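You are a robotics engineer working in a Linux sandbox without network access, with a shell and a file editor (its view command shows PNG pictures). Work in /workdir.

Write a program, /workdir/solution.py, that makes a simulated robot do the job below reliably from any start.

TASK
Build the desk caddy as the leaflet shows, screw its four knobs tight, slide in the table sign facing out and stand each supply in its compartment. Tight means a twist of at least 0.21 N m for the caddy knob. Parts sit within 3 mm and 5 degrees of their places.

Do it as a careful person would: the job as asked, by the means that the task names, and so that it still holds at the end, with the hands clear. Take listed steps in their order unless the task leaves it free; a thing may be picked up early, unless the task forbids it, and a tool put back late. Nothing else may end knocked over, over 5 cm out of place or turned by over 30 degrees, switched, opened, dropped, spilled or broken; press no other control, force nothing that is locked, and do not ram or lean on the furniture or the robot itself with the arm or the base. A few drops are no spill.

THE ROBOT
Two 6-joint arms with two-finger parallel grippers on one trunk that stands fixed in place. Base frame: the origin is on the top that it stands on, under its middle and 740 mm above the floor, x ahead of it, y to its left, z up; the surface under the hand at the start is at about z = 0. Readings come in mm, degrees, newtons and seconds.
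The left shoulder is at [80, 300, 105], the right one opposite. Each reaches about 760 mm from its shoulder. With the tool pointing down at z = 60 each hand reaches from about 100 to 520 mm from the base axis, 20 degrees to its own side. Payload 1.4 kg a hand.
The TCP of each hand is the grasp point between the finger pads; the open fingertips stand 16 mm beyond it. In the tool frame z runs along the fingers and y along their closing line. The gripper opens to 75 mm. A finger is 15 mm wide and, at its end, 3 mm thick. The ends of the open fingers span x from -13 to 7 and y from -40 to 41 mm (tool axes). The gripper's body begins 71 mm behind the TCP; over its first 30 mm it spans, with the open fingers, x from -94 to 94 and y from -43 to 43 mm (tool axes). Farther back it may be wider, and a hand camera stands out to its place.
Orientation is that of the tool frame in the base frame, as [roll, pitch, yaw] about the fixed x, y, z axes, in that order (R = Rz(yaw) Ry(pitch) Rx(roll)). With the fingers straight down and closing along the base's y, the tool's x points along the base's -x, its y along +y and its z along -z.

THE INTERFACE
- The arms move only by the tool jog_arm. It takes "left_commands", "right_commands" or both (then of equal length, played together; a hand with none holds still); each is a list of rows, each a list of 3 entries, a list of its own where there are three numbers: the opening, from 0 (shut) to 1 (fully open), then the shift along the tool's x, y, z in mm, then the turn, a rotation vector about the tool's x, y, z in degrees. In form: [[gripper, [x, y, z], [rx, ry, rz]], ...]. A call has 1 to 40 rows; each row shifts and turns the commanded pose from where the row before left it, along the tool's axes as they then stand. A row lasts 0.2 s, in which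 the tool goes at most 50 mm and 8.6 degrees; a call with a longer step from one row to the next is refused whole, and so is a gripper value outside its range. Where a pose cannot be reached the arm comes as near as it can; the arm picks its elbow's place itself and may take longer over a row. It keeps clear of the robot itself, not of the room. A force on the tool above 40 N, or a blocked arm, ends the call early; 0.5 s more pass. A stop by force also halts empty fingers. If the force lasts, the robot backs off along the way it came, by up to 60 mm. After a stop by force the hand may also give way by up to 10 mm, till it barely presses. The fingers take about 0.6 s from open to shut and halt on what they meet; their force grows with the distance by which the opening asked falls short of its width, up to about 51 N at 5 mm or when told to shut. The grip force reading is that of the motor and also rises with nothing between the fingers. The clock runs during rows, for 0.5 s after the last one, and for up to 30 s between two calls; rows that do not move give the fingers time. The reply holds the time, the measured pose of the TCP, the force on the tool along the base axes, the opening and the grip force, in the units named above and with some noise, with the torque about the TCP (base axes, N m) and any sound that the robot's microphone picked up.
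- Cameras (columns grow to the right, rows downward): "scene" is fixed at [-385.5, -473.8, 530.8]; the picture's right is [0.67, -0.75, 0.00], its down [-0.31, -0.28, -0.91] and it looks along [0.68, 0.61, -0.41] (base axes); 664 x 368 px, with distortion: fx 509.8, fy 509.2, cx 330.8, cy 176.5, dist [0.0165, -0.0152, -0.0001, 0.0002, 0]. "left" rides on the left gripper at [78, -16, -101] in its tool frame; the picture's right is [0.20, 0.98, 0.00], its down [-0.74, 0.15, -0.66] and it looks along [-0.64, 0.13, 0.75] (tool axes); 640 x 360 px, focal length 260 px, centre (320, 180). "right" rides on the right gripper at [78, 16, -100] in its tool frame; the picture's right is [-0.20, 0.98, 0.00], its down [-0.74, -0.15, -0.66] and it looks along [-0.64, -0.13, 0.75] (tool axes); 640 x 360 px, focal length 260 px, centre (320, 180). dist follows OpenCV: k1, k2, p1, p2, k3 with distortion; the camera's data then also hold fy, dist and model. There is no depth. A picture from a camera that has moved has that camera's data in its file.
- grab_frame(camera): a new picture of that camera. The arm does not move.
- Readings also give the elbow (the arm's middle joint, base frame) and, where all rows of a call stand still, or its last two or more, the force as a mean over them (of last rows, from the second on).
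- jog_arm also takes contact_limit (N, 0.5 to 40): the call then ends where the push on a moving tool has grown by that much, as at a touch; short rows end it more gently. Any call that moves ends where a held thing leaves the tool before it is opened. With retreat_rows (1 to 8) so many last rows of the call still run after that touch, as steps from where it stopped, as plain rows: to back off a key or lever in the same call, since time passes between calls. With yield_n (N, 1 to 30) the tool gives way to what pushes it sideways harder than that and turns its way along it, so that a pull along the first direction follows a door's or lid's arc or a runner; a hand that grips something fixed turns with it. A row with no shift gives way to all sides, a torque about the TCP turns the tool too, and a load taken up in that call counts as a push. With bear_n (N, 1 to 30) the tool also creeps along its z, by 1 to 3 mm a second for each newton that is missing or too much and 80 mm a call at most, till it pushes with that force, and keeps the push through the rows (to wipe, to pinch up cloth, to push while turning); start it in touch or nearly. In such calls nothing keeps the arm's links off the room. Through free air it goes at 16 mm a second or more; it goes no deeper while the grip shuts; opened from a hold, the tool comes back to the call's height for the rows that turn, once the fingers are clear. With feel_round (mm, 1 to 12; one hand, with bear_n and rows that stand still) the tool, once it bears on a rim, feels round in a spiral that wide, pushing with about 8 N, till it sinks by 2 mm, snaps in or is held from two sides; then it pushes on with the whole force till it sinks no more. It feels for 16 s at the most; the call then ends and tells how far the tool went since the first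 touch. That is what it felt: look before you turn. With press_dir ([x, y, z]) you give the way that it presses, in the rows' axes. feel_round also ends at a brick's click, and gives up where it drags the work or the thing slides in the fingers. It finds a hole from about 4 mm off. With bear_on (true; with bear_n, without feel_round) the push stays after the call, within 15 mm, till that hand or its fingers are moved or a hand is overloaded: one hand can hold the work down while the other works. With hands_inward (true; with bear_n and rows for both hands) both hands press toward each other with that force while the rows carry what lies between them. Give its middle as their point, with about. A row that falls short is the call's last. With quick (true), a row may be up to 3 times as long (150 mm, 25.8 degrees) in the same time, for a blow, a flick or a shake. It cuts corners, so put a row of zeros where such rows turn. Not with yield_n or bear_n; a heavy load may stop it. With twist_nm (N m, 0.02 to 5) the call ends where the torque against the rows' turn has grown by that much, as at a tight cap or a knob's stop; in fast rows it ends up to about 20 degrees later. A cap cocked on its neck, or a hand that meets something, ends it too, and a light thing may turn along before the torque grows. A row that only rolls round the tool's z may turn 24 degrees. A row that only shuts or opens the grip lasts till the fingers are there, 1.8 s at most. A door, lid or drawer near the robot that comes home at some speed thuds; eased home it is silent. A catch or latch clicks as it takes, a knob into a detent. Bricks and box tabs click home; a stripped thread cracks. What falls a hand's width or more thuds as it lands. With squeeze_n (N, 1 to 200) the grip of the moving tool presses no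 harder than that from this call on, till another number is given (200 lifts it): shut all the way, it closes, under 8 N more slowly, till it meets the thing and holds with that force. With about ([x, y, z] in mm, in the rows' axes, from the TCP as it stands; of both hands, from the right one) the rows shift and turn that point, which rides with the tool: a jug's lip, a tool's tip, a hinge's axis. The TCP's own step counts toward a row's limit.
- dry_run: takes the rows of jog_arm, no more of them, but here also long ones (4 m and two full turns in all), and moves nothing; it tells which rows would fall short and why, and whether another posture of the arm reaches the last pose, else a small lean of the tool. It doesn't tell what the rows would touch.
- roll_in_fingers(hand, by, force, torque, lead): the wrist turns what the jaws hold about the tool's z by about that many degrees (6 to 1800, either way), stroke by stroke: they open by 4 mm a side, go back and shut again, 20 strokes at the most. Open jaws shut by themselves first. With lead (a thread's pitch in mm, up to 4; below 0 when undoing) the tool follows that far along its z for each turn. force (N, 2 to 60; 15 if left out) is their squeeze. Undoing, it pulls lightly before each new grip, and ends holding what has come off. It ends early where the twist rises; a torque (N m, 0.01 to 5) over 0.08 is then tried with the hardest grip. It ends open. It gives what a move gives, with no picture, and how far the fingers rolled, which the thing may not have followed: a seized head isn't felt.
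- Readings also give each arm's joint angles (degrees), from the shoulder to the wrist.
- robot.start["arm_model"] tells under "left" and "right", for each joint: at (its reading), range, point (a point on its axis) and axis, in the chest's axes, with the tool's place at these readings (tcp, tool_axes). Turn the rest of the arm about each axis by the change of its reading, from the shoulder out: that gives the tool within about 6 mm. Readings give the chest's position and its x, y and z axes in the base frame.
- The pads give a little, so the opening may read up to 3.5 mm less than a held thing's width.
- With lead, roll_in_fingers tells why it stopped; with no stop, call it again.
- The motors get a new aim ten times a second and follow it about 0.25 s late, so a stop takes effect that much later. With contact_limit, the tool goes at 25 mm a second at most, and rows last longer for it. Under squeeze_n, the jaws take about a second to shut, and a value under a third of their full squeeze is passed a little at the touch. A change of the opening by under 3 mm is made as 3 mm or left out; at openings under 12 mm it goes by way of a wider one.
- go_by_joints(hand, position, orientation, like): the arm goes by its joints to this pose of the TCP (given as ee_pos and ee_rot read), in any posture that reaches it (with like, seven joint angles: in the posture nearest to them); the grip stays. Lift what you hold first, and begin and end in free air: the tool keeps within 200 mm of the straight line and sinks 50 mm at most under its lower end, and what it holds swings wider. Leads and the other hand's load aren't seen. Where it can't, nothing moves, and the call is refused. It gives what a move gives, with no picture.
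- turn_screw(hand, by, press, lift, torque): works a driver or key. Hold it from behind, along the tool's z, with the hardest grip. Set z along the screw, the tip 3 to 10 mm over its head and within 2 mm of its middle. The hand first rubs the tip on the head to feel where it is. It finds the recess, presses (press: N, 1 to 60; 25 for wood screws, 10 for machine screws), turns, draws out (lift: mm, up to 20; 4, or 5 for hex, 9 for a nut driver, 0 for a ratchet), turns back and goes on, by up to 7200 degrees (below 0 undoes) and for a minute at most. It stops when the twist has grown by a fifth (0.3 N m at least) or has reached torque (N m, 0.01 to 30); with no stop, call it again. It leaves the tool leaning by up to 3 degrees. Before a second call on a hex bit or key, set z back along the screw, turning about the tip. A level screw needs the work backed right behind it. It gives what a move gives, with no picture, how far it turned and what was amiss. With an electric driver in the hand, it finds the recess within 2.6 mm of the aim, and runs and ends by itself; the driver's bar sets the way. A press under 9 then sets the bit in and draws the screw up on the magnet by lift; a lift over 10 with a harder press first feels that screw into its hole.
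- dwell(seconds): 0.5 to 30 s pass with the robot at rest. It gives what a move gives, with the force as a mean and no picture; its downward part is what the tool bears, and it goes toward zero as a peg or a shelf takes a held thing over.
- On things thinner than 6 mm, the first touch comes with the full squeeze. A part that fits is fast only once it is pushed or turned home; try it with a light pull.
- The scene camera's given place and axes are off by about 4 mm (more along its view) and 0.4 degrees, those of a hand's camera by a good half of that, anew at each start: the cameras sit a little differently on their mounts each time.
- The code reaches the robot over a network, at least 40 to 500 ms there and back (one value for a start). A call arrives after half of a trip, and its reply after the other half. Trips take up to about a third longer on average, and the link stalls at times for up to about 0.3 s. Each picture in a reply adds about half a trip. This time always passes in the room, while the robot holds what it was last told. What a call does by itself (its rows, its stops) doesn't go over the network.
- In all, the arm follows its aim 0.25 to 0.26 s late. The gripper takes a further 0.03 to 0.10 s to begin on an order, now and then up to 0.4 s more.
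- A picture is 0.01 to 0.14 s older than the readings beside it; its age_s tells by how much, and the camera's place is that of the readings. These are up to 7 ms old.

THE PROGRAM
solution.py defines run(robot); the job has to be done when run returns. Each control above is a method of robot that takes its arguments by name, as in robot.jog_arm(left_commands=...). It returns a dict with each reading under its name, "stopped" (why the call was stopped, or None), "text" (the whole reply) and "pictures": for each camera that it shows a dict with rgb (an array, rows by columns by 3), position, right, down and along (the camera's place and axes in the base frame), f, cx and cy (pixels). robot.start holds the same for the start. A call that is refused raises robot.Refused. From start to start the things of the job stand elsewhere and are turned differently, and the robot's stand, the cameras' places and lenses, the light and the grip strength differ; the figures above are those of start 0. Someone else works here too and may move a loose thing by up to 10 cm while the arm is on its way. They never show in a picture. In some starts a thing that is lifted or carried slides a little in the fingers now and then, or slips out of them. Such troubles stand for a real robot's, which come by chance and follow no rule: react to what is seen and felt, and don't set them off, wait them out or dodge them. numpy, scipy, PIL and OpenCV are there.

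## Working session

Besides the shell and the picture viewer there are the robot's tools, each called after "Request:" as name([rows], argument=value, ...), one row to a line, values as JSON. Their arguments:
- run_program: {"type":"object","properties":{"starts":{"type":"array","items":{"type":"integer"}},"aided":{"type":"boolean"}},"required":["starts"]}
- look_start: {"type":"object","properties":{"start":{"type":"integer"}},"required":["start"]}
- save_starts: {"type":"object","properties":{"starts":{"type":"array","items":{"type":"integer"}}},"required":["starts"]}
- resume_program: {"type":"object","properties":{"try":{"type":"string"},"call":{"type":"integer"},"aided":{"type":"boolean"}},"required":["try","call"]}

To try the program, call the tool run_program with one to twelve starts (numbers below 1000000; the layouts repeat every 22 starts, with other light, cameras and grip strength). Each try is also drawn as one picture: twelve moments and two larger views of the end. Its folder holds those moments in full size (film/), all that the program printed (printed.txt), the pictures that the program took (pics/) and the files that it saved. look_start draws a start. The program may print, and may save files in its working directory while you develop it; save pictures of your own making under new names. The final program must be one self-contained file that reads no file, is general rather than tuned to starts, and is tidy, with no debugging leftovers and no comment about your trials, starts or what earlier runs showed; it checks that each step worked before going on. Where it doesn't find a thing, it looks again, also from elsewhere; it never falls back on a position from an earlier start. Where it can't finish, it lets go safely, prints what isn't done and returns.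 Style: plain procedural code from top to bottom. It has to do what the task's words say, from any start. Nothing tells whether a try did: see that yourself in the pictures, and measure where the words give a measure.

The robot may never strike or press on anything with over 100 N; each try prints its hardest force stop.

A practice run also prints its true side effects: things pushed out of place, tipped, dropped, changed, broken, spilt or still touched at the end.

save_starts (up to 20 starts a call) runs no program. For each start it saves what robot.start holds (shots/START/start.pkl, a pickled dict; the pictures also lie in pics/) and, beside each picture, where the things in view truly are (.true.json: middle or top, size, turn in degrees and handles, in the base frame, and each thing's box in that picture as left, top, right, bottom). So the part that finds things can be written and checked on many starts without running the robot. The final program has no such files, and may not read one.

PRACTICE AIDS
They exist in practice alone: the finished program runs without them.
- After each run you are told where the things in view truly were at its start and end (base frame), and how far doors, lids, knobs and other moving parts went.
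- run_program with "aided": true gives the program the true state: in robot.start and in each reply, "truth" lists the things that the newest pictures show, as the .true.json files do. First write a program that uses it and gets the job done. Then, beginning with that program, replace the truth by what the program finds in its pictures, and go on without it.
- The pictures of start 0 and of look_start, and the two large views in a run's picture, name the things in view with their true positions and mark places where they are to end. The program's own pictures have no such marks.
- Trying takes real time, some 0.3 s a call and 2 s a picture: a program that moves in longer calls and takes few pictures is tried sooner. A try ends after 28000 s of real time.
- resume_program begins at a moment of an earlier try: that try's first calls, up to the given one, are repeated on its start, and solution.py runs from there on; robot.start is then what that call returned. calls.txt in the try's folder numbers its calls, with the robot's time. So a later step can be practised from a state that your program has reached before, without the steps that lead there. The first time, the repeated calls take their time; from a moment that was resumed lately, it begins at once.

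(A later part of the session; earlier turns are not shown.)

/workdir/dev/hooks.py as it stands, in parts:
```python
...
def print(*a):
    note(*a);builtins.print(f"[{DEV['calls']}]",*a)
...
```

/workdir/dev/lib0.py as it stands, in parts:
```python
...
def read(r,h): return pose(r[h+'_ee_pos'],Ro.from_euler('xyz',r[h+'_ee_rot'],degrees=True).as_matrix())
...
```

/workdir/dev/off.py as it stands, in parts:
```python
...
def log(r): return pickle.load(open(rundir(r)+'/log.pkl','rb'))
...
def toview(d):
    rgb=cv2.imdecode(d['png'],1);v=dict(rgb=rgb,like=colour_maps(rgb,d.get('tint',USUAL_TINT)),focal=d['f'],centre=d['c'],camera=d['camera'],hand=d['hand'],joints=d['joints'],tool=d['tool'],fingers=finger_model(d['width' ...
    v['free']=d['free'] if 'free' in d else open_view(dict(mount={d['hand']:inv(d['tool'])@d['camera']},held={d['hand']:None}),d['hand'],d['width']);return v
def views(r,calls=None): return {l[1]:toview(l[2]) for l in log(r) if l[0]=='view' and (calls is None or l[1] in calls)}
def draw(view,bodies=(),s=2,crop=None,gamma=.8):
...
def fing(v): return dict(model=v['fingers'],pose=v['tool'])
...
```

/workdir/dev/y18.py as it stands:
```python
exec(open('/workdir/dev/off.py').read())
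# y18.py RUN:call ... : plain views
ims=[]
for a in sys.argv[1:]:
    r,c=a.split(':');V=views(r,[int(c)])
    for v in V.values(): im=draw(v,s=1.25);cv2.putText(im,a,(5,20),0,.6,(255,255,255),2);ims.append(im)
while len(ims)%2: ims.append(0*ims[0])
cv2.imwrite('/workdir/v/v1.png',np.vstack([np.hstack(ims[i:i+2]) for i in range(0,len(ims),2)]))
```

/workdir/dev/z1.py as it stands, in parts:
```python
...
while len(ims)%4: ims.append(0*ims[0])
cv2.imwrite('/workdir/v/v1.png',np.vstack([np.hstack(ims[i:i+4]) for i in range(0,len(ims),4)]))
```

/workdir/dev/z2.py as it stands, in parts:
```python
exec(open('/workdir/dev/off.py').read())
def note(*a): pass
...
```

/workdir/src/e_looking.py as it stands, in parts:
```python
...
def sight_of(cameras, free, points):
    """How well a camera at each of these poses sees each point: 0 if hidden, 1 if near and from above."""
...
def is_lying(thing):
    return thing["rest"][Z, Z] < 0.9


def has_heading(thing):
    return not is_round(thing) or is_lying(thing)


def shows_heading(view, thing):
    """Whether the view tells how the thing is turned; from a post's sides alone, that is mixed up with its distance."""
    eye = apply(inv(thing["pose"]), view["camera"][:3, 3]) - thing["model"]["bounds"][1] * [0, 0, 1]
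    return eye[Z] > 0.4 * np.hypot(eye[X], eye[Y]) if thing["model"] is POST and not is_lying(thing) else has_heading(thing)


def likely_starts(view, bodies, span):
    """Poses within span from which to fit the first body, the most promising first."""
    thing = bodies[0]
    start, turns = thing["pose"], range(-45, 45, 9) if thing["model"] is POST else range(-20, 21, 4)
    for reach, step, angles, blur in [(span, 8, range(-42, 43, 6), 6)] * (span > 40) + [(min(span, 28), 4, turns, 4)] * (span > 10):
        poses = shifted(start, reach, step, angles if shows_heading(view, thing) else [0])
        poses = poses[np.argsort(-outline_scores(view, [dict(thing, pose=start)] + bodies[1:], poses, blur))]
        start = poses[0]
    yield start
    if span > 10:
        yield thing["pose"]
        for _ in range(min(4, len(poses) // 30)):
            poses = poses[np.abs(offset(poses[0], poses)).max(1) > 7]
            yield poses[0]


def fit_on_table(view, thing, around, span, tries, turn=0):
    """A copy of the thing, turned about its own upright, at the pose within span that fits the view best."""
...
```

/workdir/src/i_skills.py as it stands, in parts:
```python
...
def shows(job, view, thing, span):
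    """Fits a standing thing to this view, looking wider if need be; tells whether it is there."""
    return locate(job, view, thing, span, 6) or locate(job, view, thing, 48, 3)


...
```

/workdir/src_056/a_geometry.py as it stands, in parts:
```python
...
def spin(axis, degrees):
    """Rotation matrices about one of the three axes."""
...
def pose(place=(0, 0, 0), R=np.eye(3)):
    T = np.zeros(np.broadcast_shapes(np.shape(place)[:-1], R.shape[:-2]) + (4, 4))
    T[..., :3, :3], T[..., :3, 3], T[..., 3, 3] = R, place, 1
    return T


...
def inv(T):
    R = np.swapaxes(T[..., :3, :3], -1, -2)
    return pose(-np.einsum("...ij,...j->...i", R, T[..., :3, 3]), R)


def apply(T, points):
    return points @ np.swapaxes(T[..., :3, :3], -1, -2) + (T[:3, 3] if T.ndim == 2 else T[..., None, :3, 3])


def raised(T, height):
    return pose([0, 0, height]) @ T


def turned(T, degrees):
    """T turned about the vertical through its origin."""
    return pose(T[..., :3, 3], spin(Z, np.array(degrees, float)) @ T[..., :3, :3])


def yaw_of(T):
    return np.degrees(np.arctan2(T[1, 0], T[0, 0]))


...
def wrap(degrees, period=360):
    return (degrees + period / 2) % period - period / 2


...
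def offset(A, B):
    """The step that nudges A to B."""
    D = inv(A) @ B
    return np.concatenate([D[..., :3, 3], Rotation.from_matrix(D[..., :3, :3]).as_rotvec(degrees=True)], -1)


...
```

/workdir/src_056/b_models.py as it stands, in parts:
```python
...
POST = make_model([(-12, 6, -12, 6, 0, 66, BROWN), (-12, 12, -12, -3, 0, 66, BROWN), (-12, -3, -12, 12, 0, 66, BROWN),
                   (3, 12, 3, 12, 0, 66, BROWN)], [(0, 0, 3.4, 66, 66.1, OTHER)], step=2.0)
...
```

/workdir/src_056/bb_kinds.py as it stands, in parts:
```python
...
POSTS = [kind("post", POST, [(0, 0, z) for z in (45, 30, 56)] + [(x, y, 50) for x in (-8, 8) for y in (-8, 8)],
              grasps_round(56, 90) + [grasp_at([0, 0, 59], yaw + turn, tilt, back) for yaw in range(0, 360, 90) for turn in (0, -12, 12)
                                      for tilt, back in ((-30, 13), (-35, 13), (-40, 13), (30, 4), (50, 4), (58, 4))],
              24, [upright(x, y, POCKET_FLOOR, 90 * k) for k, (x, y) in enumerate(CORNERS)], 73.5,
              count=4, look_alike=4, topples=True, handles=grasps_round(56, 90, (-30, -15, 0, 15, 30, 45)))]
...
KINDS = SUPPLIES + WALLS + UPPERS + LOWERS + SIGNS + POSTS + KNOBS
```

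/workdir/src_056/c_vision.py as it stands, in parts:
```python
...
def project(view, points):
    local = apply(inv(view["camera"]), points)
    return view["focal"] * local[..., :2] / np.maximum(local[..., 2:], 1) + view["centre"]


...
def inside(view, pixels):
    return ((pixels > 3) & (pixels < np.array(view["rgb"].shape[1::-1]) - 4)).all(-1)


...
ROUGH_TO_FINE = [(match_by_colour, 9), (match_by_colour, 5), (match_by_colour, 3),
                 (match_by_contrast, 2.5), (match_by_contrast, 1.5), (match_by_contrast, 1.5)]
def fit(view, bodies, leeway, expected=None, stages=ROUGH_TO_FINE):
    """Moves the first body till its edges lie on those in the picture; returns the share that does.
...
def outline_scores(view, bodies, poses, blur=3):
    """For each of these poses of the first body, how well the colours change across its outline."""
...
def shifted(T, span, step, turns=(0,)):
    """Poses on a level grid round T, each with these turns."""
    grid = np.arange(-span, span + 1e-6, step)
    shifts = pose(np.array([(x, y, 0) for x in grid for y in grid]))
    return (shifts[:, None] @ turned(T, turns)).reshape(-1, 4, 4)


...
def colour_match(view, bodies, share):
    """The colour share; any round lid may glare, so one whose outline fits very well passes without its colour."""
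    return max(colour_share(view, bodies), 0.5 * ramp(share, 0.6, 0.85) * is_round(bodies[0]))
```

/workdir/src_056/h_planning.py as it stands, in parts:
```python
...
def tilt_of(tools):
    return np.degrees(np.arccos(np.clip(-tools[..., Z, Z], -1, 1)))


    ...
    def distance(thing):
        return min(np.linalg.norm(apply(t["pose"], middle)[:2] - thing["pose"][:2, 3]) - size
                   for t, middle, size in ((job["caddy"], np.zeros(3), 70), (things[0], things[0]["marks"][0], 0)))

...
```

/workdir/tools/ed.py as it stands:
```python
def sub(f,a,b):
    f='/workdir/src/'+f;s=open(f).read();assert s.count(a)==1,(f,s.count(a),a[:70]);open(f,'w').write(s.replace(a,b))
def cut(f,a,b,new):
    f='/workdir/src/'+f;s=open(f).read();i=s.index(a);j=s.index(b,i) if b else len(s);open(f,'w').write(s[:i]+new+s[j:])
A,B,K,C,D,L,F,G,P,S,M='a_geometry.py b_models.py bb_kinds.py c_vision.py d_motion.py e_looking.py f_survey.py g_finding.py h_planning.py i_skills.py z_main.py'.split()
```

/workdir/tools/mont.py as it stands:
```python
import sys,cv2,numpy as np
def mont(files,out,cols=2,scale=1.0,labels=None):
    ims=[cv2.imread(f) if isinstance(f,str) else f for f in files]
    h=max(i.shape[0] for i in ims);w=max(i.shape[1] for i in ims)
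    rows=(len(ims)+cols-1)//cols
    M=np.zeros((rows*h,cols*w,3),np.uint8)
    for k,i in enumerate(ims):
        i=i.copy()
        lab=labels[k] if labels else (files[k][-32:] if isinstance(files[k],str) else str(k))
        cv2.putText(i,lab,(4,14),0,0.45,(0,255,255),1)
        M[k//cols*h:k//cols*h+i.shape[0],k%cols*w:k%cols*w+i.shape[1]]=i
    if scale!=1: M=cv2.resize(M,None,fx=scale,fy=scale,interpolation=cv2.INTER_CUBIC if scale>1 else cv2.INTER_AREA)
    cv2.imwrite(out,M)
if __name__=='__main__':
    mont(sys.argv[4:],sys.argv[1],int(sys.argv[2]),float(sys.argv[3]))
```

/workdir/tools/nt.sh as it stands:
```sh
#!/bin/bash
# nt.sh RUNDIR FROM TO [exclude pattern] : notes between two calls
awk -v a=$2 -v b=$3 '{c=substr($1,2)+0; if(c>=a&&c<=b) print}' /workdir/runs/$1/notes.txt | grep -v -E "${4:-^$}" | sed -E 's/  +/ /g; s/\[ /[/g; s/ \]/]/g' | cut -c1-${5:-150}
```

```bash
cd /workdir && bash tools/nt.sh 056_start471 270 365 "signs|likely|confirm" 170; python3 dev/y18.py 056_start471:282 056_start471:284 056_start471:301 056_start471:315 2>&1 | tail -3; sed -n 275,290p runs/056_start471/calls.txt | cut -c1-200
```

```text
[271 399s] locate caddy 0.8 0.91 [-0.65 0.15 -0.13 -0.03 -0.18 -0.28]
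[271 399s] seated post 0.8 0.97 [-0.04 -0.25 -1.98 0.3 -0.35 -0.41]
[271 399s] CHECKPOINT before post
[271 399s] direct post inf
[271 399s] choice building_plans relay left post 62.0 [129.32 643.99 0.] 20.85
[274 414s] locate post 0.75 0.96 [0.53 -17.13 2.39 0.12 -0.13 0.57]
[275 416s] CHECKPOINT before post
[275 416s] direct post inf
[275 416s] choice building_plans relay left post 55.0 [73.79 706.4 0.] 63.61
[278 426s] locate post 0.91 0.94 [2.03 -4.73 4.17 -0.97 0.07 -0.04]
[279 426s] reach miss [-14.51 3.07 -10.57 -0.18 -1.29 0.11]
[280 428s] lag [0.27 -0.28 -0.36 -0. 0.33 0.26] [-2.52 0.59 0.42]
[281 428s] locate post 0.79 0.8 [-1.77 -0.89 -1.92 0.78 0.01 2.84]
[281 428s] reach miss [-2.91 -3.7 1.28 2.23 0.7 1.52]
[282 430s] lag [0.16 -0.54 -0.89 -0.51 0.05 -0.08] [-1.91 0.1 0.87]
[283 430s] locate post 0.75 0.78 [0.15 -0.93 -0.64 -0.38 -0.06 0.56]
[283 430s] reach miss [-0.33 0.94 0.35 0.6 -0.13 0.67]
[284 432s] settle [-1.02 -0.81 -1. 0.23 -0.22 0.2]
[285 432s] locate post 0.64 0.74 [2.2 0.4 -0.65 0.26 0.02 0.37]
[285 432s] at grasp [-1.52 1.48 -1.48 0.55 0.04 0.39]
[286 434s] width 0.0 24.0
[286 434s] Trouble: the fingers missed the post
[287 436s] CHECKPOINT before post
[287 436s] direct post inf
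[287 436s] choice building_plans relay left post 62.0 [114.38 672.6 0.] 32.01
[290 447s] locate post 0.91 0.95 [1.65 -0.93 3.35 0.23 0.1 0.23]
[291 447s] reach miss [-17.13 2.51 -9.34 0.18 0.26 0.07]
[292 449s] lag [0.03 -0.04 0.19 0.47 -0.14 -0.08] [-0.9 -0.14 0.33]
[293 449s] locate post 0.83 0.82 [-2.2 -0.41 0.79 0.41 -0.02 2.21]
[293 449s] reach miss [0.25 -2.53 1.75 2.12 0.17 1.11]
[294 451s] lag [0.07 -0.1 0.01 0.23 0.21 0.14] [-0.59 -0.21 0.4]
[295 451s] locate post 0.96 0.92 [0.52 -1.26 -6.1 -0.25 -0.06 1.17]
[295 451s] reach miss [-5.67 0.97 -2.08 0.7 -0.15 0.43]
[296 453s] lag [-0.01 -0.28 -0.33 0.04 0.28 0.05] [0.06 -1.37 0.36]
[297 453s] locate post 0.87 0.84 [1.01 -0.18 -0.98 -0.06 0.02 0.51]
[297 453s] reach miss [-1.25 2.37 0.29 0.15 0.01 0.2]
[298 455s] lag [0.08 -0.24 -0.2 0.1 -0.1 -0.09] [-1.48 -0.06 0.74]
[299 455s] locate post 0.86 0.8 [0.04 -1.06 -0.45 -0.34 -0.08 1.38]
[299 455s] reach miss [-0.26 -0.92 0.46 1.44 -0.24 0.88]
[300 457s] settle [-3.24 -0.56 -0.24 -0.1 -0.03 0.16]
[301 458s] settle [-0.84 -2.11 -0.28 0.35 -0.05 -0.09]
[302 458s] locate post 0.66 0.7 [3.88 0.08 -3.27 0.21 -0.06 0.32]
[302 458s] at grasp [-3.83 1.75 -1.69 0.61 0.17 0.11]
[303 460s] width 0.0 24.0
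[303 460s] Trouble: the fingers missed the post
[304 462s] CHECKPOINT before post
[304 462s] direct post inf
[304 462s] choice building_plans relay left post 58.0 [126.44 663.06 0.] 36.48
[307 473s] locate post 0.81 0.94 [0.67 -0.8 6.67 -0.2 0.11 0.76]
[308 473s] reach miss [-18.24 1.68 -10.66 0.48 -1.11 0.23]
[309 475s] lag [0.02 -0.43 -0.91 -0.46 -0.14 0.06] [-1.49 -0.74 -0.59]
[310 475s] locate post 0.88 0.8 [-2.14 -0.11 -0.41 -0.75 -0.22 2.51]
[310 475s] reach miss [-0.85 -3.24 -0.34 2.18 -0.75 1.47]
[311 477s] lag [-0.02 -0.42 -0.7 -0.21 -0.13 -0.03] [-0.96 -1.09 0.16]
[312 477s] locate post 0.86 0.78 [0.26 -0.62 -0.19 -0. 0.15 0.81]
[312 477s] reach miss [0. 1.17 0.98 0.72 -0.05 0.35]
[313 479s] settle [2.22 0.58 -1.09 -0.15 0.47 0.24]
[314 480s] settle [-3.1 -1.7 -0.29 0.34 -0.66 -0.15]
[315 481s] settle [1.11 -0.12 0.2 -0.01 0.06 0.06]
[316 481s] locate post 0.63 0.7 [2.74 0.62 0.01 0.74 -0.07 0.16]
[316 481s] at grasp [0.98 2.56 0.29 0.09 0.8 0.21]
[317 483s] width 0.0 24.0
[317 483s] Trouble: the fingers missed the post
[318 485s] CHECKPOINT before post
[318 485s] direct post inf
[318 485s] choice building_plans relay left post 62.0 [376.45 45.2 0.] 28.25
[321 494s] locate post 0.89 0.94 [1.94 -2.03 3.67 -0.02 -0.02 0.76]
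[322 494s] reach miss [-14.95 0.82 -6.22 0.7 0.34 0.62]
[323 497s] lag [0.1 -0.18 -0.6 -0.33 -0.03 0.04] [-1.7 -0.11 -1.51]
[324 497s] locate post 0.76 0.83 [-2.14 0.47 -1.45 0.16 0.03 2.53]
[324 497s] reach miss [-2.76 -3.17 -1.18 2.39 0.08 1.14]
[325 499s] lag [0.03 0.23 0.4 0. -0.18 0.08] [0.06 1.38 0.55]
[326 499s] locate post 0.69 0.75 [0.37 -0.88 -0. -0.14 -0.06 0.52]
[326 499s] reach miss [2.4 1.68 -0.11 0.46 0.13 0.33]
[327 501s] lag [0.03 -0.14 -0.16 0.13 -0.05 0.04] [-0.95 -0.41 -0.09]
[328 501s] locate post 0.73 0.79 [0.45 0.6 0. 0.19 0.05 0.99]
[328 501s] reach miss [-0.03 0.87 0.79 0.85 -0. 0.35]
[329 503s] settle [-0.59 -0.48 -1.76 0.32 0.32 0.47]
[330 503s] locate post 0.55 0.7 [2.07 -0.3 -0.01 0.04 -0. 0.]
[330 503s] at grasp [-0.77 1.59 -1.47 0.32 0.36 0.47]
[331 505s] width 0.0 24.0
[331 505s] Trouble: the fingers missed the post
[332 507s] CHECKPOINT before post
[332 507s] direct post inf
[332 507s] choice building_plans relay left post 55.0 [86.08 692.3 0.] 47.78
[335 518s] locate post 0.84 0.93 [-0.99 -1.42 4.27 -0.43 -0.1 1.48]
[336 518s] reach miss [-16.36 -1.25 -13.18 1.35 -0.62 1.11]
[337 520s] lag [-0.02 -0.85 -1.72 -1.22 -0.18 0.09] [-0.86 -0.41 0.57]
[338 520s] locate post 0.74 0.75 [0.42 0.82 -3.27 0.17 0.13 1.15]
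[338 520s] reach miss [-2.25 0.11 -1.55 1.08 0.54 0.59]
[339 522s] lag [-0.1 0.05 -0.19 0.07 -0.2 -0.24] [0.08 -1.02 -1.96]
[340 522s] locate post 0.76 0.77 [0.43 -0.27 -0.75 -0.02 -0.04 0.5]
[340 522s] reach miss [-3.01 1.57 -1.42 0.52 -0.6 0.33]
[341 524s] lag [-0.04 -0.58 -1.12 -0.2 0.1 -0.12] [-0.83 -2.17 -1.13]
[342 524s] locate post 0.75 0.74 [0.78 0.11 -0.56 -0.62 -0.06 1.1]
[342 524s] reach miss [-1.03 0.78 -0.08 0.71 -1.03 0.58]
[343 526s] settle [-2.9 -1.46 0.45 0.31 -0.45 -0.11]
[344 527s] settle [4.53 0.6 1.6 -0.3 0.6 0.26]
[345 528s] settle [3.52 0.65 -0.01 0.08 0.58 -0.02]
[346 529s] settle [-5.4 0.36 -1.33 -0.07 -0.74 -0.2]
[347 530s] settle [3.57 0.23 0.36 -0.2 0.7 0.26]
[349 531s] locate post 0.62 0.69 [0.9 1.87 0.03 0.78 -0.1 0.91]
[349 531s] at grasp [-0.51 0.45 -0.04 0.99 0.64 0.52]
[350 533s] width 0.0 24.0
[350 533s] Trouble: the fingers missed the post
[351 535s] CHECKPOINT before post
[351 535s] direct post inf
[351 535s] choice building_plans relay left post 50.0 [393.6 43.74 0.] -8.68
[354 545s] locate post 0.85 0.93 [-6.74 0.16 5.36 -0.34 -0.08 0.92]
[355 545s] reach miss [-13.14 -7.38 -10.89 0.78 -0.39 0.56]
[356 547s] lag [0.02 -0.13 -0.49 -0.16 -0.01 -0.01] [-0.68 -0.56 -1.64]
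[357 547s] locate post 0.72 0.81 [-1.77 0.97 -4.16 0.43 0.21 0.23]
[357 547s] reach miss [-5.17 -1.9 -2.87 0.42 0.19 -0.13]
[358 550s] lag [0.1 -0.27 -0.19 0.53 0.32 -0.03] [-1.39 -1.47 0.04]
[359 550s] locate post 0.71 0.75 [0.05 -0.63 -1.42 -1.2 0.15 -0.16]
[359 550s] reach miss [0.37 -0.31 0.25 -0.41 -1.49 -0.]
[360 551s] settle [21.42 2.41 6.1 -0.09 3.36 1.09]
[360 551s] Trouble: the hand does not settle over the post
[361 552s] CHECKPOINT before post
[361 552s] direct post inf
[361 552s] choice building_plans relay left post 55.0 [138.69 -58. 0.] -136.84
[364 562s] locate post 0.76 0.94 [9.79 -3.52 4.04 0.72 -0.2 -0.58]
[365 562s] reach miss [-15.99 8.54 -10.76 -0.26 -3.19 0.05]
    return _nx.concatenate(arrs, 0, dtype=dtype, casting=casting)
           ~~~~~~~~~~~~~~~^^^^^^^^^^^^^^^^^^^^^^^^^^^^^^^^^^^^^^^
ValueError: need at least one array to concatenate
275 415.6 s jog_arm
276 424.6 s dry_run
277 425.8 s jog_arm
278 425.9 s grab_frame
279 426.1 s dry_run
280 428.0 s jog_arm
281 428.1 s grab_frame
282 430.2 s jog_arm
283 430.3 s grab_frame
284 431.8 s jog_arm
285 431.9 s grab_frame
286 434.2 s jog_arm
287 436.5 s jog_arm
288 445.5 s dry_run
289 446.7 s jog_arm
290 446.7 s grab_frame
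```

```bash
cd /workdir && cat > dev/z4.py <<'E'
exec(open('/workdir/dev/off.py').read())
# z4.py RUN NAME call... : views with the nearest thing of that name drawn
r,name=sys.argv[1:3];ims=[]
for c,v in views(r,[int(a) for a in sys.argv[3:]]).items():
    ts=[t for t in v['things'] if t['name']==name and 'pose' in t];t=min(ts,key=lambda t:np.linalg.norm((t['pose']-v['tool'])[:3,3]))
    t=dict(t,model=[k for k in KINDS if k['name']==name][0]['model'])
    im=draw(v,[t,fing(v)],s=2,crop=(320,190,160,120));cv2.putText(im,f"{c} {t['pose'][:3,3].round()} tool {v['tool'][:3,3].round()}",(5,20),0,.6,(255,255,255),2);ims.append(im);print(c,v['joints'],tilt_of(v['tool']))
while len(ims)%2: ims.append(0*ims[0])
cv2.imwrite('/workdir/v/v1.png',np.vstack([np.hstack(ims[i:i+2]) for i in range(0,len(ims),2)]))
E
python3 dev/z4.py 056_start471 post 278 283 285 316; grep errors runs/056_start471/notes.txt | tail -1 | cut -c1-300
```

```text
278 [-54.55  52.96  46.67  22.31  92.69   1.61] 55.44112898244033
283 [-53.97  52.96  50.83  18.96  95.13   3.42] 54.68932250784873
285 [-53.76  54.03  53.28  15.36  95.67   4.01] 54.781209339745864
316 [-50.89  54.07  55.37  12.25 106.93  11.42] 56.988484159957764
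[116 157s] errors [-0.37  0.21 -0.39  3.11 -1.   -1.36 12.22 -0.86 -2.59 -0.27 -0.3  -0.4   0.13 -0.04 -0.09 -2.1  -3.36  0.71 -2.37 -4.97  0.22 -0.23 -0.43 -0.65] 25.66
```

View /workdir/v/v1.png

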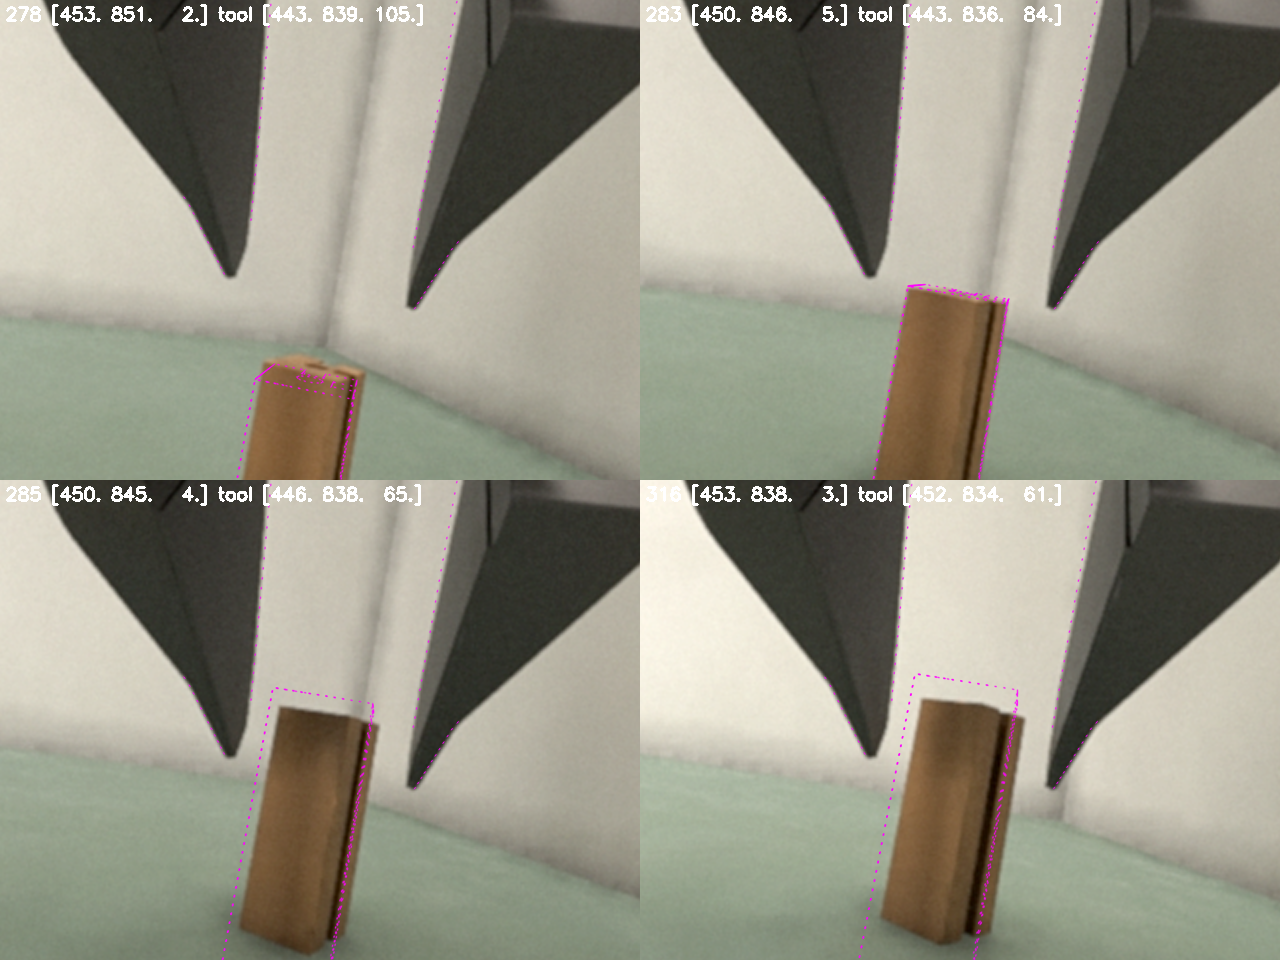

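```bash
cd /workdir && grep -n "post" runs/056_start471/notes.txt | grep -E "found|confirm" | cut -c1-200 | head -30; cat > dev/z5.py <<'E'
exec(open('/workdir/dev/off.py').read())
def note(*a): pass
r=sys.argv[1];ims=[]
for c,v in views(r,[int(a) for a in sys.argv[2:]]).items():
    ts=[t for t in v['things'] if t['name']=='post' and 'pose' in t];t=min(ts,key=lambda t:np.linalg.norm((t['pose']-v['tool'])[:3,3]))
    t=dict(POSTS[0],pose=t['pose'],rest=np.eye(4));print(c,'prior',t['pose'][:3,3],yaw_of(t['pose']),shows_heading(v,t),'eye',apply(inv(t['pose']),v['camera'][:3,3]))
    d=(t['pose']-v['camera'])[:3,3]*[1,1,0];d/=np.linalg.norm(d);res=[]
    for s in (-10,0,10,20,30):
      for a in (-20,-10,0,10,20):
        b=dict(t,pose=pose(s*d)@turned(t['pose'],a));P=shifted(b['pose'],6,1.5,[0]);b['pose']=P[outline_scores(v,[b,fing(v)],P,2).argmax()]
        sh=fit(v,[b,fing(v)],[30,30,6,2,2,20],b['pose'],ROUGH_TO_FINE[1:]);res.append((sh*colour_match(v,[b,fing(v)],sh),sh,s,a,b))
    res.sort(key=lambda x:-x[0])
    for m,sh,s,a,b in res[:4]: print('   ',round(m,2),round(sh,2),s,a,b['pose'][:3,3],round(yaw_of(b['pose']),1),round(tilt_of(b['pose']@pose(R=spin(X,180.))),1))
    ims.append(draw(v,[res[0][-1]],s=1.5,crop=(320,180,200,180)))
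while len(ims)%2: ims.append(0*ims[0])
cv2.imwrite('/workdir/v/v1.png',np.vstack([np.hstack(ims[i:i+2]) for i in range(0,len(ims),2)]))
E
python3 dev/z5.py 056_start471 274 278 283 285
```

```text
597:[144 206s] confirm post [ 38.68 667.71] [0.86 0.82 0.77 0.76 0.65 0.79]
610:[144 206s] confirm post [353.38 496.87] [0.86 0.82 0.73 0.84 0.85 0.84]
619:[144 206s] confirm post [461.7  865.07] [0.63 0.62 0.39 0.55]
632:[144 206s] confirm post [148.34 630.22] [0.86 0.86 0.79 0.66 0.87 0.61]
637:[144 206s] confirm post [ -94. -364.] [0 0]
646:[144 206s] confirm post [462.1  865.37] [0.67 0.69 0.38 0.75]
659:[144 206s] confirm post [ 362. -130.] [0 0 0 0 0 0]
670:[144 206s] confirm post [ 350. -184.] [0 0 0 0 0]
673:[144 206s] confirm post [-118.25  127.74] [0.62]
674:[144 206s] found post 0.86 [148.34 630.22   0.  ] -105.17 [-0.04 -2.42 -4.6  -2.43]
675:[144 206s] found post 0.85 [353.38 496.87   0.  ] -29.23 [ 0.   -1.28 -2.25 -0.97]
676:[144 206s] found post 0.82 [ 38.68 667.71   0.  ] -143.77 [ 0.   -1.27 -3.16 -2.03]
677:[144 206s] found post 0.7 [462.1  865.37   0.  ] -33.94 [-0.08 -0.26 -0.31 -0.13]
274 prior [462.1  865.37   0.  ] -33.935583561725075 False eye [  13.68 -137.54   75.97]
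    0.87 0.89 30 -10 [470.47 891.93   2.3 ] -48.3 1.7
    0.87 0.9 0 20 [463.16 874.91   2.91] 1.5 2.6
    0.85 0.87 20 -10 [458.7  867.25   3.69] -31.5 1.4
    0.84 0.88 0 0 [452.59 850.15   4.65] -33.3 0.9
278 prior [452.97 850.86   2.39] -33.36704427092718 False eye [  14.16 -139.46   94.43]
    0.9 0.94 0 -20 [464.86 870.85   2.18] -50.2 1.0
    0.9 0.94 0 -10 [464.86 870.84   2.18] -50.2 1.0
    0.9 0.94 10 -20 [464.87 870.85   2.18] -50.2 1.0
    0.9 0.94 10 -10 [464.86 870.84   2.17] -50.2 1.0
283 prior [450.08 846.     4.64] -30.569947327277557 False eye [  13.57 -136.15   72.87]
    0.8 0.85 10 -20 [461.55 872.34   2.17] -49.6 0.8
    0.8 0.85 30 -10 [461.55 872.34   2.17] -49.6 0.8
    0.8 0.85 20 -20 [461.55 872.34   2.17] -49.6 0.8
    0.8 0.85 30 10 [461.55 872.34   2.17] -49.6 0.8
285 prior [449.73 845.12   4.  ] -30.00470028500091 False eye [  15.18 -132.98   53.25]
    0.94 1.0 10 -20 [463.   870.81   1.98] -49.1 0.5
    0.94 1.0 10 -10 [463.   870.82   1.98] -49.1 0.5
    0.94 1.0 20 10 [463.   870.81   1.98] -49.1 0.5
    0.94 1.0 20 -20 [463.   870.81   1.98] -49.1 0.5
```

View /workdir/v/v1.png

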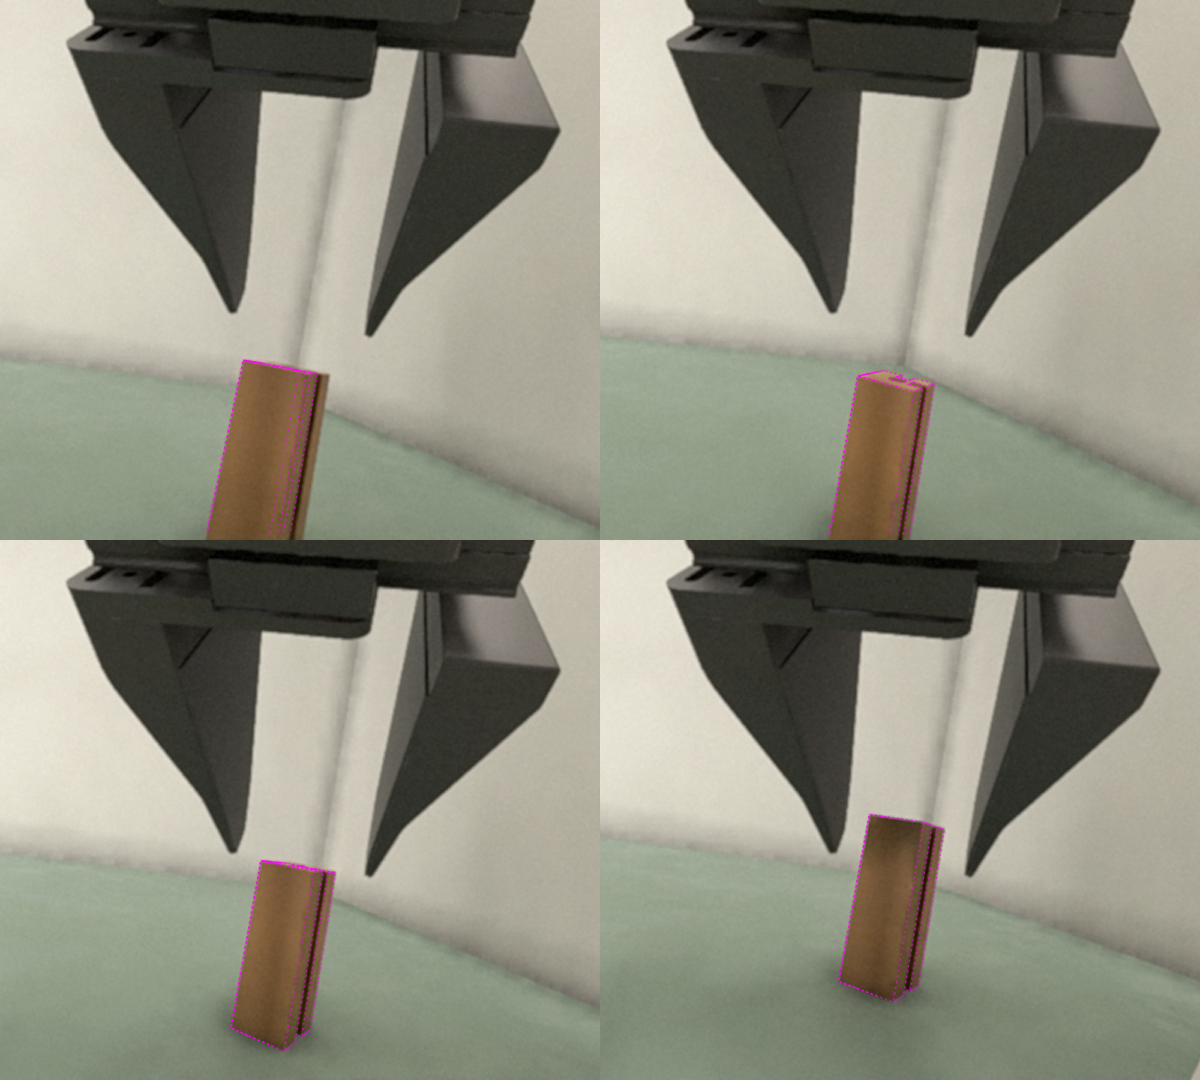

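```bash
cd /workdir && python3 - <<'E'
exec(open('/workdir/tools/ed.py').read())
cut(L,'def shows_heading(view, thing):','def likely_starts','''def sees_from_side(view, thing):
    """Whether the thing is a standing post whose top the view hardly shows."""
    eye = apply(inv(thing["pose"]), view["camera"][:3, 3]) - thing["model"]["bounds"][1] * [0, 0, 1]
    return thing["model"] is POST and not is_lying(thing) and eye[Z] < 0.4 * np.hypot(eye[X], eye[Y])


def shows_heading(view, thing):
    """Whether the view tells how the thing is turned; without a post's top or foot, that is mixed up with its distance."""
    return inside(view, project(view, raised(thing["pose"], -12)[:3, 3])) if sees_from_side(view, thing) else has_heading(thing)


''')
sub(L,'''    start, turns = thing["pose"], range(-45, 45, 9) if thing["model"] is POST else range(-20, 21, 4)
''','''    start, turns = thing["pose"], range(-45, 45, 9) if thing["model"] is POST else range(-20, 21, 4)
    span = max(span, 28 * (sees_from_side(view, thing) and shows_heading(view, thing)))
''')
E
cat > dev/z6.py <<'E'
exec(open('/workdir/dev/off.py').read())
def note(*a): pass
import time
out=[];rng=np.random.default_rng(0)
for r in sys.argv[2:]:
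    L=log(r);V=[(l[1],l[2]) for l in L if l[0]=='view']
    for k in range(4):
        seq=[(c,d,[t for t in d['things'] if t['name']=='post']) for c,d in V]
        seq=[(c,d,ts[k]) for c,d,ts in seq if len(ts)==4]
        held=[i for i,(c,d,t) in enumerate(seq) if t['state']=='held']
        if not held: continue
        loose=[s for s in seq[:held[0]] if s[2]['state']=='loose']
        if not loose: continue
        ref=loose[-1][2]['pose'];cend=loose[-1][0]
        if ref[2,2]<.9: continue
        moved=np.linalg.norm((ref-loose[0][2]['pose'])[:2,3])>20
        for c,d in V:
            if c>cend or (moved and c<cend-8): continue
            t=dict(POSTS[0],pose=ref,rest=np.eye(4),state='loose');v0=dict(camera=d['camera'],focal=d['f'],centre=d['c'],rgb=np.zeros((360,640,3)))
            dist=np.linalg.norm((d['camera']-ref)[:3,3])
            if dist>600 or not sees_from_side(v0,t) or not shows_heading(v0,t): continue
            if dist>250 and rng.random()<.75: continue
            v=toview(d)
            if sight_of(v['camera'],v['free'],apply(ref,np.array(POST['bounds']))).min()<0.06: continue
            t['pose']=pose(rng.uniform(-8,8,3)*[1,1,0])@turned(ref,rng.uniform(-20,20));t0=time.time()
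            s=fit_on_table(v,t,[fing(v)],6,1);o=offset(ref,s['pose']);o[5]=wrap(yaw_of(s['pose'])-yaw_of(ref),90)
            out.append((r,c,dist,s['share'],s['match'],np.linalg.norm((s['pose']-ref)[:2,3]),o[5],time.time()-t0))
pickle.dump(out,open(sys.argv[1],'wb'));print(len(out))
E
(timeout 570 python3 dev/z6.py v/s1.pkl $(ls runs | grep -E "^056") $(ls runs | grep -E "^051") & timeout 570 python3 dev/z6.py v/s2.pkl $(ls runs | grep -E "^055")  $(ls runs | grep -E "^050"); wait); python3 - <<'E'
import pickle,numpy as np
np.set_printoptions(precision=2,suppress=True,linewidth=190)
D=pickle.load(open('v/s1.pkl','rb'))+pickle.load(open('v/s2.pkl','rb'))
for lo,hi in((0,200),(200,300),(300,400),(400,500),(500,600)):
    E=[d for d in D if lo<=d[2]<hi and d[3]>.4 and d[4]>.3*d[3]]
    if E: print(lo,hi,len(E),'pos',np.percentile([d[5] for d in E],[50,80,95,100]),'yaw',np.percentile([abs(d[6]) for d in E],[50,80,95,100]),np.mean([d[7] for d in E]))
for d in D:
    if d[2]<250 and (d[5]>4 or abs(d[6])>4): print(d[0],d[1],np.array(d[2:]))
E
```

```text
Traceback (most recent call last):
  File "/workdir/dev/z6.py", line 26, in <module>
    s=fit_on_table(v,t,[fing(v)],6,1);o=offset(ref,s['pose']);o[5]=wrap(yaw_of(s['pose'])-yaw_of(ref),90)
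  File "/workdir/src/e_looking.py", line 271, in fit_on_table
    for start in likely_starts(view, [thing] + around, span):
                 ~~~~~~~~~~~~~^^^^^^^^^^^^^^^^^^^^^^^^^^^^^^
  File "/workdir/src/e_looking.py", line 254, in likely_starts
    for reach, step, angles, blur in [(span, 8, range(-42, 43, 6), 6)] * (span > 40) + [(min(span, 28), 4, turns, 4)] * (span > 10):
                                     ~~~~~~~~~~~~~~~~~~~~~~~~~~~~~~~~~~^~~~~~~~~~~~~
TypeError: can't multiply sequence by non-int of type 'numpy.bool'
Traceback (most recent call last):
  File "/workdir/dev/z6.py", line 26, in <module>
    s=fit_on_table(v,t,[fing(v)],6,1);o=offset(ref,s['pose']);o[5]=wrap(yaw_of(s['pose'])-yaw_of(ref),90)
  File "/workdir/src/e_looking.py", line 271, in fit_on_table
    for start in likely_starts(view, [thing] + around, span):
                 ~~~~~~~~~~~~~^^^^^^^^^^^^^^^^^^^^^^^^^^^^^^
  File "/workdir/src/e_looking.py", line 254, in likely_starts
    for reach, step, angles, blur in [(span, 8, range(-42, 43, 6), 6)] * (span > 40) + [(min(span, 28), 4, turns, 4)] * (span > 10):
                                     ~~~~~~~~~~~~~~~~~~~~~~~~~~~~~~~~~~^~~~~~~~~~~~~
TypeError: can't multiply sequence by non-int of type 'numpy.bool'
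Traceback (most recent call last):
  File "<stdin>", line 5, in <module>
KeyError: 2
```

```bash
cd /workdir && python3 - <<'E'
exec(open('/workdir/tools/ed.py').read())
sub(L,'''    span = max(span, 28 * (sees_from_side(view, thing) and shows_heading(view, thing)))
''','''    if sees_from_side(view, thing) and shows_heading(view, thing):
        span = max(span, 28)
''')
E
cat > dev/z7.py <<'E'
import pickle,numpy as np
np.set_printoptions(precision=2,suppress=True,linewidth=190)
D=pickle.load(open('v/s1.pkl','rb'))+pickle.load(open('v/s2.pkl','rb'))
for lo,hi in((0,200),(200,300),(300,400),(400,500),(500,600)):
    E=[d for d in D if lo<=d[2]<hi and d[3]>.4 and d[4]>.3*d[3]]
    if E: print(lo,hi,len(E),'pos',np.percentile([d[5] for d in E],[50,80,95,100]),'yaw',np.percentile([abs(d[6]) for d in E],[50,80,95,100]),np.mean([d[7] for d in E]))
for d in D:
    if d[2]<250 and (d[5]>4 or abs(d[6])>4): print(d[0],d[1],np.array(d[2:]))
E
(timeout 570 python3 dev/z6.py v/s1.pkl $(ls runs | grep -E "^056") $(ls runs | grep -E "^051") & timeout 570 python3 dev/z6.py v/s2.pkl $(ls runs | grep -E "^055")  $(ls runs | grep -E "^050"); wait); python3 dev/z7.py | head -60
```

```text
35
38
0 200 17 pos [ 1.37  3.09 10.12 26.59] yaw [ 1.05  6.81 12.9  17.74] 0.05893367879530963
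200 300 13 pos [4.17 4.58 5.38 5.73] yaw [0.83 1.33 3.84 5.95] 0.05673524049612192
300 400 12 pos [ 5.52  8.97 10.33 10.41] yaw [0.79 3.01 4.33 5.5 ] 0.062128424644470215
400 500 4 pos [ 8.54 10.02 11.53 12.03] yaw [0.26 0.4  0.44 0.45] 0.056052446365356445
500 600 23 pos [ 8.9  23.96 40.67 56.05] yaw [11.59 20.27 26.86 42.45] 0.06521653092425803
056_start467 225 [225.34   0.94   0.89   4.29   0.83   0.05]
056_start480 306 [166.09   0.52   0.32  26.59 -17.74   0.03]
056_start480 310 [165.05   0.62   0.6    4.07   7.54   0.06]
051_start405 304 [139.57   0.79   0.69   6.01  -0.92   0.07]
055_start458 278 [161.95   0.62   0.58   2.53  11.68   0.03]
055_start458 280 [162.17   0.73   0.68   1.76   9.59   0.05]
055_start458 282 [147.74   0.33   0.28   3.37  -8.28   0.06]
050_start379 223 [221.76   0.96   0.9    4.62  -0.1    0.06]
050_start389 152 [221.19   0.24   0.07  13.53  18.25   0.08]
```

```bash
cd /workdir && python3 dev/z5.py 056_start480 306 310 && cp v/v1.png v/v2.png && python3 dev/z5.py 055_start458 278 282 && python3 -c "
import cv2,numpy as np
cv2.imwrite('v/v1.png',np.vstack([cv2.imread('v/v2.png'),cv2.imread('v/v1.png')]))"; bash tools/nt.sh 056_start480 300 316 "signs|lag|settle" 150;  bash tools/nt.sh 055_start458 272 290 "signs|lag|settle" 150
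```

```text
306 prior [218.76 908.59  -0.36] -170.01382018011188 True eye [-16.12 139.46  81.38]
    0.89 0.95 30 0 [219.27 906.     3.22] -168.5 0.7
    0.88 0.93 20 0 [219.27 906.04   3.2 ] -168.5 0.7
    0.87 0.93 10 -10 [219.27 905.93   3.24] -168.5 0.6
    0.81 0.85 30 -10 [217.7  911.98   2.79] -171.1 0.8
310 prior [217.01 910.17  -0.9 ] -166.92581808428042 False eye [-17.3  138.81  84.11]
    0.78 0.8 20 -10 [217.93 906.14   1.74] -165.1 4.4
    0.78 0.82 20 0 [218.33 904.77   1.86] -164.7 4.5
    0.77 0.8 10 -20 [217.8  906.49   1.69] -165.3 4.3
    0.77 0.81 0 -20 [218.24 905.12   1.84] -164.8 4.4
278 prior [218.12 905.45   0.27] -167.23030214547407 True eye [-14.52 138.8   82.01]
    0.85 0.88 20 -20 [218.17 905.17   2.1 ] -167.2 4.3
    0.83 0.87 10 20 [216.17 905.08   2.1 ] -155.7 4.1
    0.82 0.86 20 10 [216.16 905.1    2.04] -155.7 4.2
    0.81 0.85 -10 -10 [218.63 903.66   2.32] -166.7 4.1
282 prior [217.52 905.63   0.76] -164.99711262242235 True eye [-14.62 132.11  64.5 ]
    0.9 0.94 30 -20 [216.96 906.55   3.85] -164.2 1.7
    0.9 0.94 0 0 [217.63 904.48   3.39] -164.0 0.2
    0.9 0.94 10 0 [217.63 904.47   3.4 ] -164.0 0.2
    0.9 0.93 20 -10 [217.03 906.31   3.74] -164.2 1.0
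[301 483s] locate post 1.0 0.95 [-1.98 -1.89 3.49 -0.49 0.76 2.56]
[302 483s] reach miss [-8.94 2.35 -16.55 1.36 1.02 2.34]
[304 485s] locate post 0.83 0.92 [4.72 -1.73 -3.8 -0.31 -0.73 2.47]
[304 485s] reach miss [-0.75 -3.09 -4.89 2.36 0.61 1.2]
[306 488s] locate post 0.92 0.94 [-0.05 2.65 3.62 0.32 -0.26 1.39]
[306 488s] reach miss [3.14 1.28 5.36 1.09 -0.37 0.74]
[308 490s] locate post 0.77 0.96 [1.37 -4.55 -4.16 -0.08 0.29 1.7]
[308 490s] reach miss [-2.43 -1.74 -6.65 1.14 -0.15 1.04]
[310 493s] locate post 0.79 0.96 [0.22 1.93 1.56 0.19 0.18 1.97]
[311 494s] CHECKPOINT before post
[311 494s] direct post inf
[311 494s] choice building_plans relay left post 50.0 [83.39 594.33 0.] 121.58
[314 503s] locate post 0.77 0.96 [-2.99 1.19 1.66 -0.32 -0.06 0.57]
[315 503s] reach miss [-17.34 2.43 -16.93 0.8 -0.51 -0.15]
[272 471s] locate post 0.82 0.96 [5.12 -4.39 -4.02 -0.43 -0.49 2.5]
[272 471s] reach miss [-0.27 -6.35 -4.5 2.62 0.75 1.14]
[274 474s] locate post 0.79 0.96 [-0.78 3.66 2.35 2.99 0.42 0.57]
[274 474s] reach miss [2.23 0.39 2.05 0.21 -3.19 0.62]
[276 477s] locate post 0.84 0.94 [0.65 -0.75 -1.94 -2.23 -0.27 2.03]
[276 477s] reach miss [-4.5 -1.49 0.24 1.63 1.68 1.14]
[278 480s] locate post 0.86 0.95 [-0.02 0.16 2.05 0.53 0.1 0.75]
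[278 480s] reach miss [3.32 1.88 -0.13 0.33 -0.43 0.6]
[280 483s] locate post 0.84 0.94 [0.56 -0.49 -1.57 -0.38 -0.02 1.49]
[280 483s] reach miss [-0.01 -0.48 -0.91 1.15 0.51 1.04]
[282 485s] locate post 0.9 0.96 [0.21 0.34 2.13 0.01 -0.02 0.92]
[282 485s] at grasp [-0.27 0.94 0.77 0.91 -0.04 0.65]
[283 488s] width 23.5 24.0
[286 491s] in hand post 0.94 0.94 [0.14 2.15 1.92 0.19 -0.01 1.68] [0.14 2.15 1.92 0.19 -0.01 1.68]
[289 498s] in hand post 0.8 0.8 [-0.16 0.21 -0.02 0.36 -0.03 -1.06] [-0.02 0.21 -0.02 0.36 -0.03 0.62]
```

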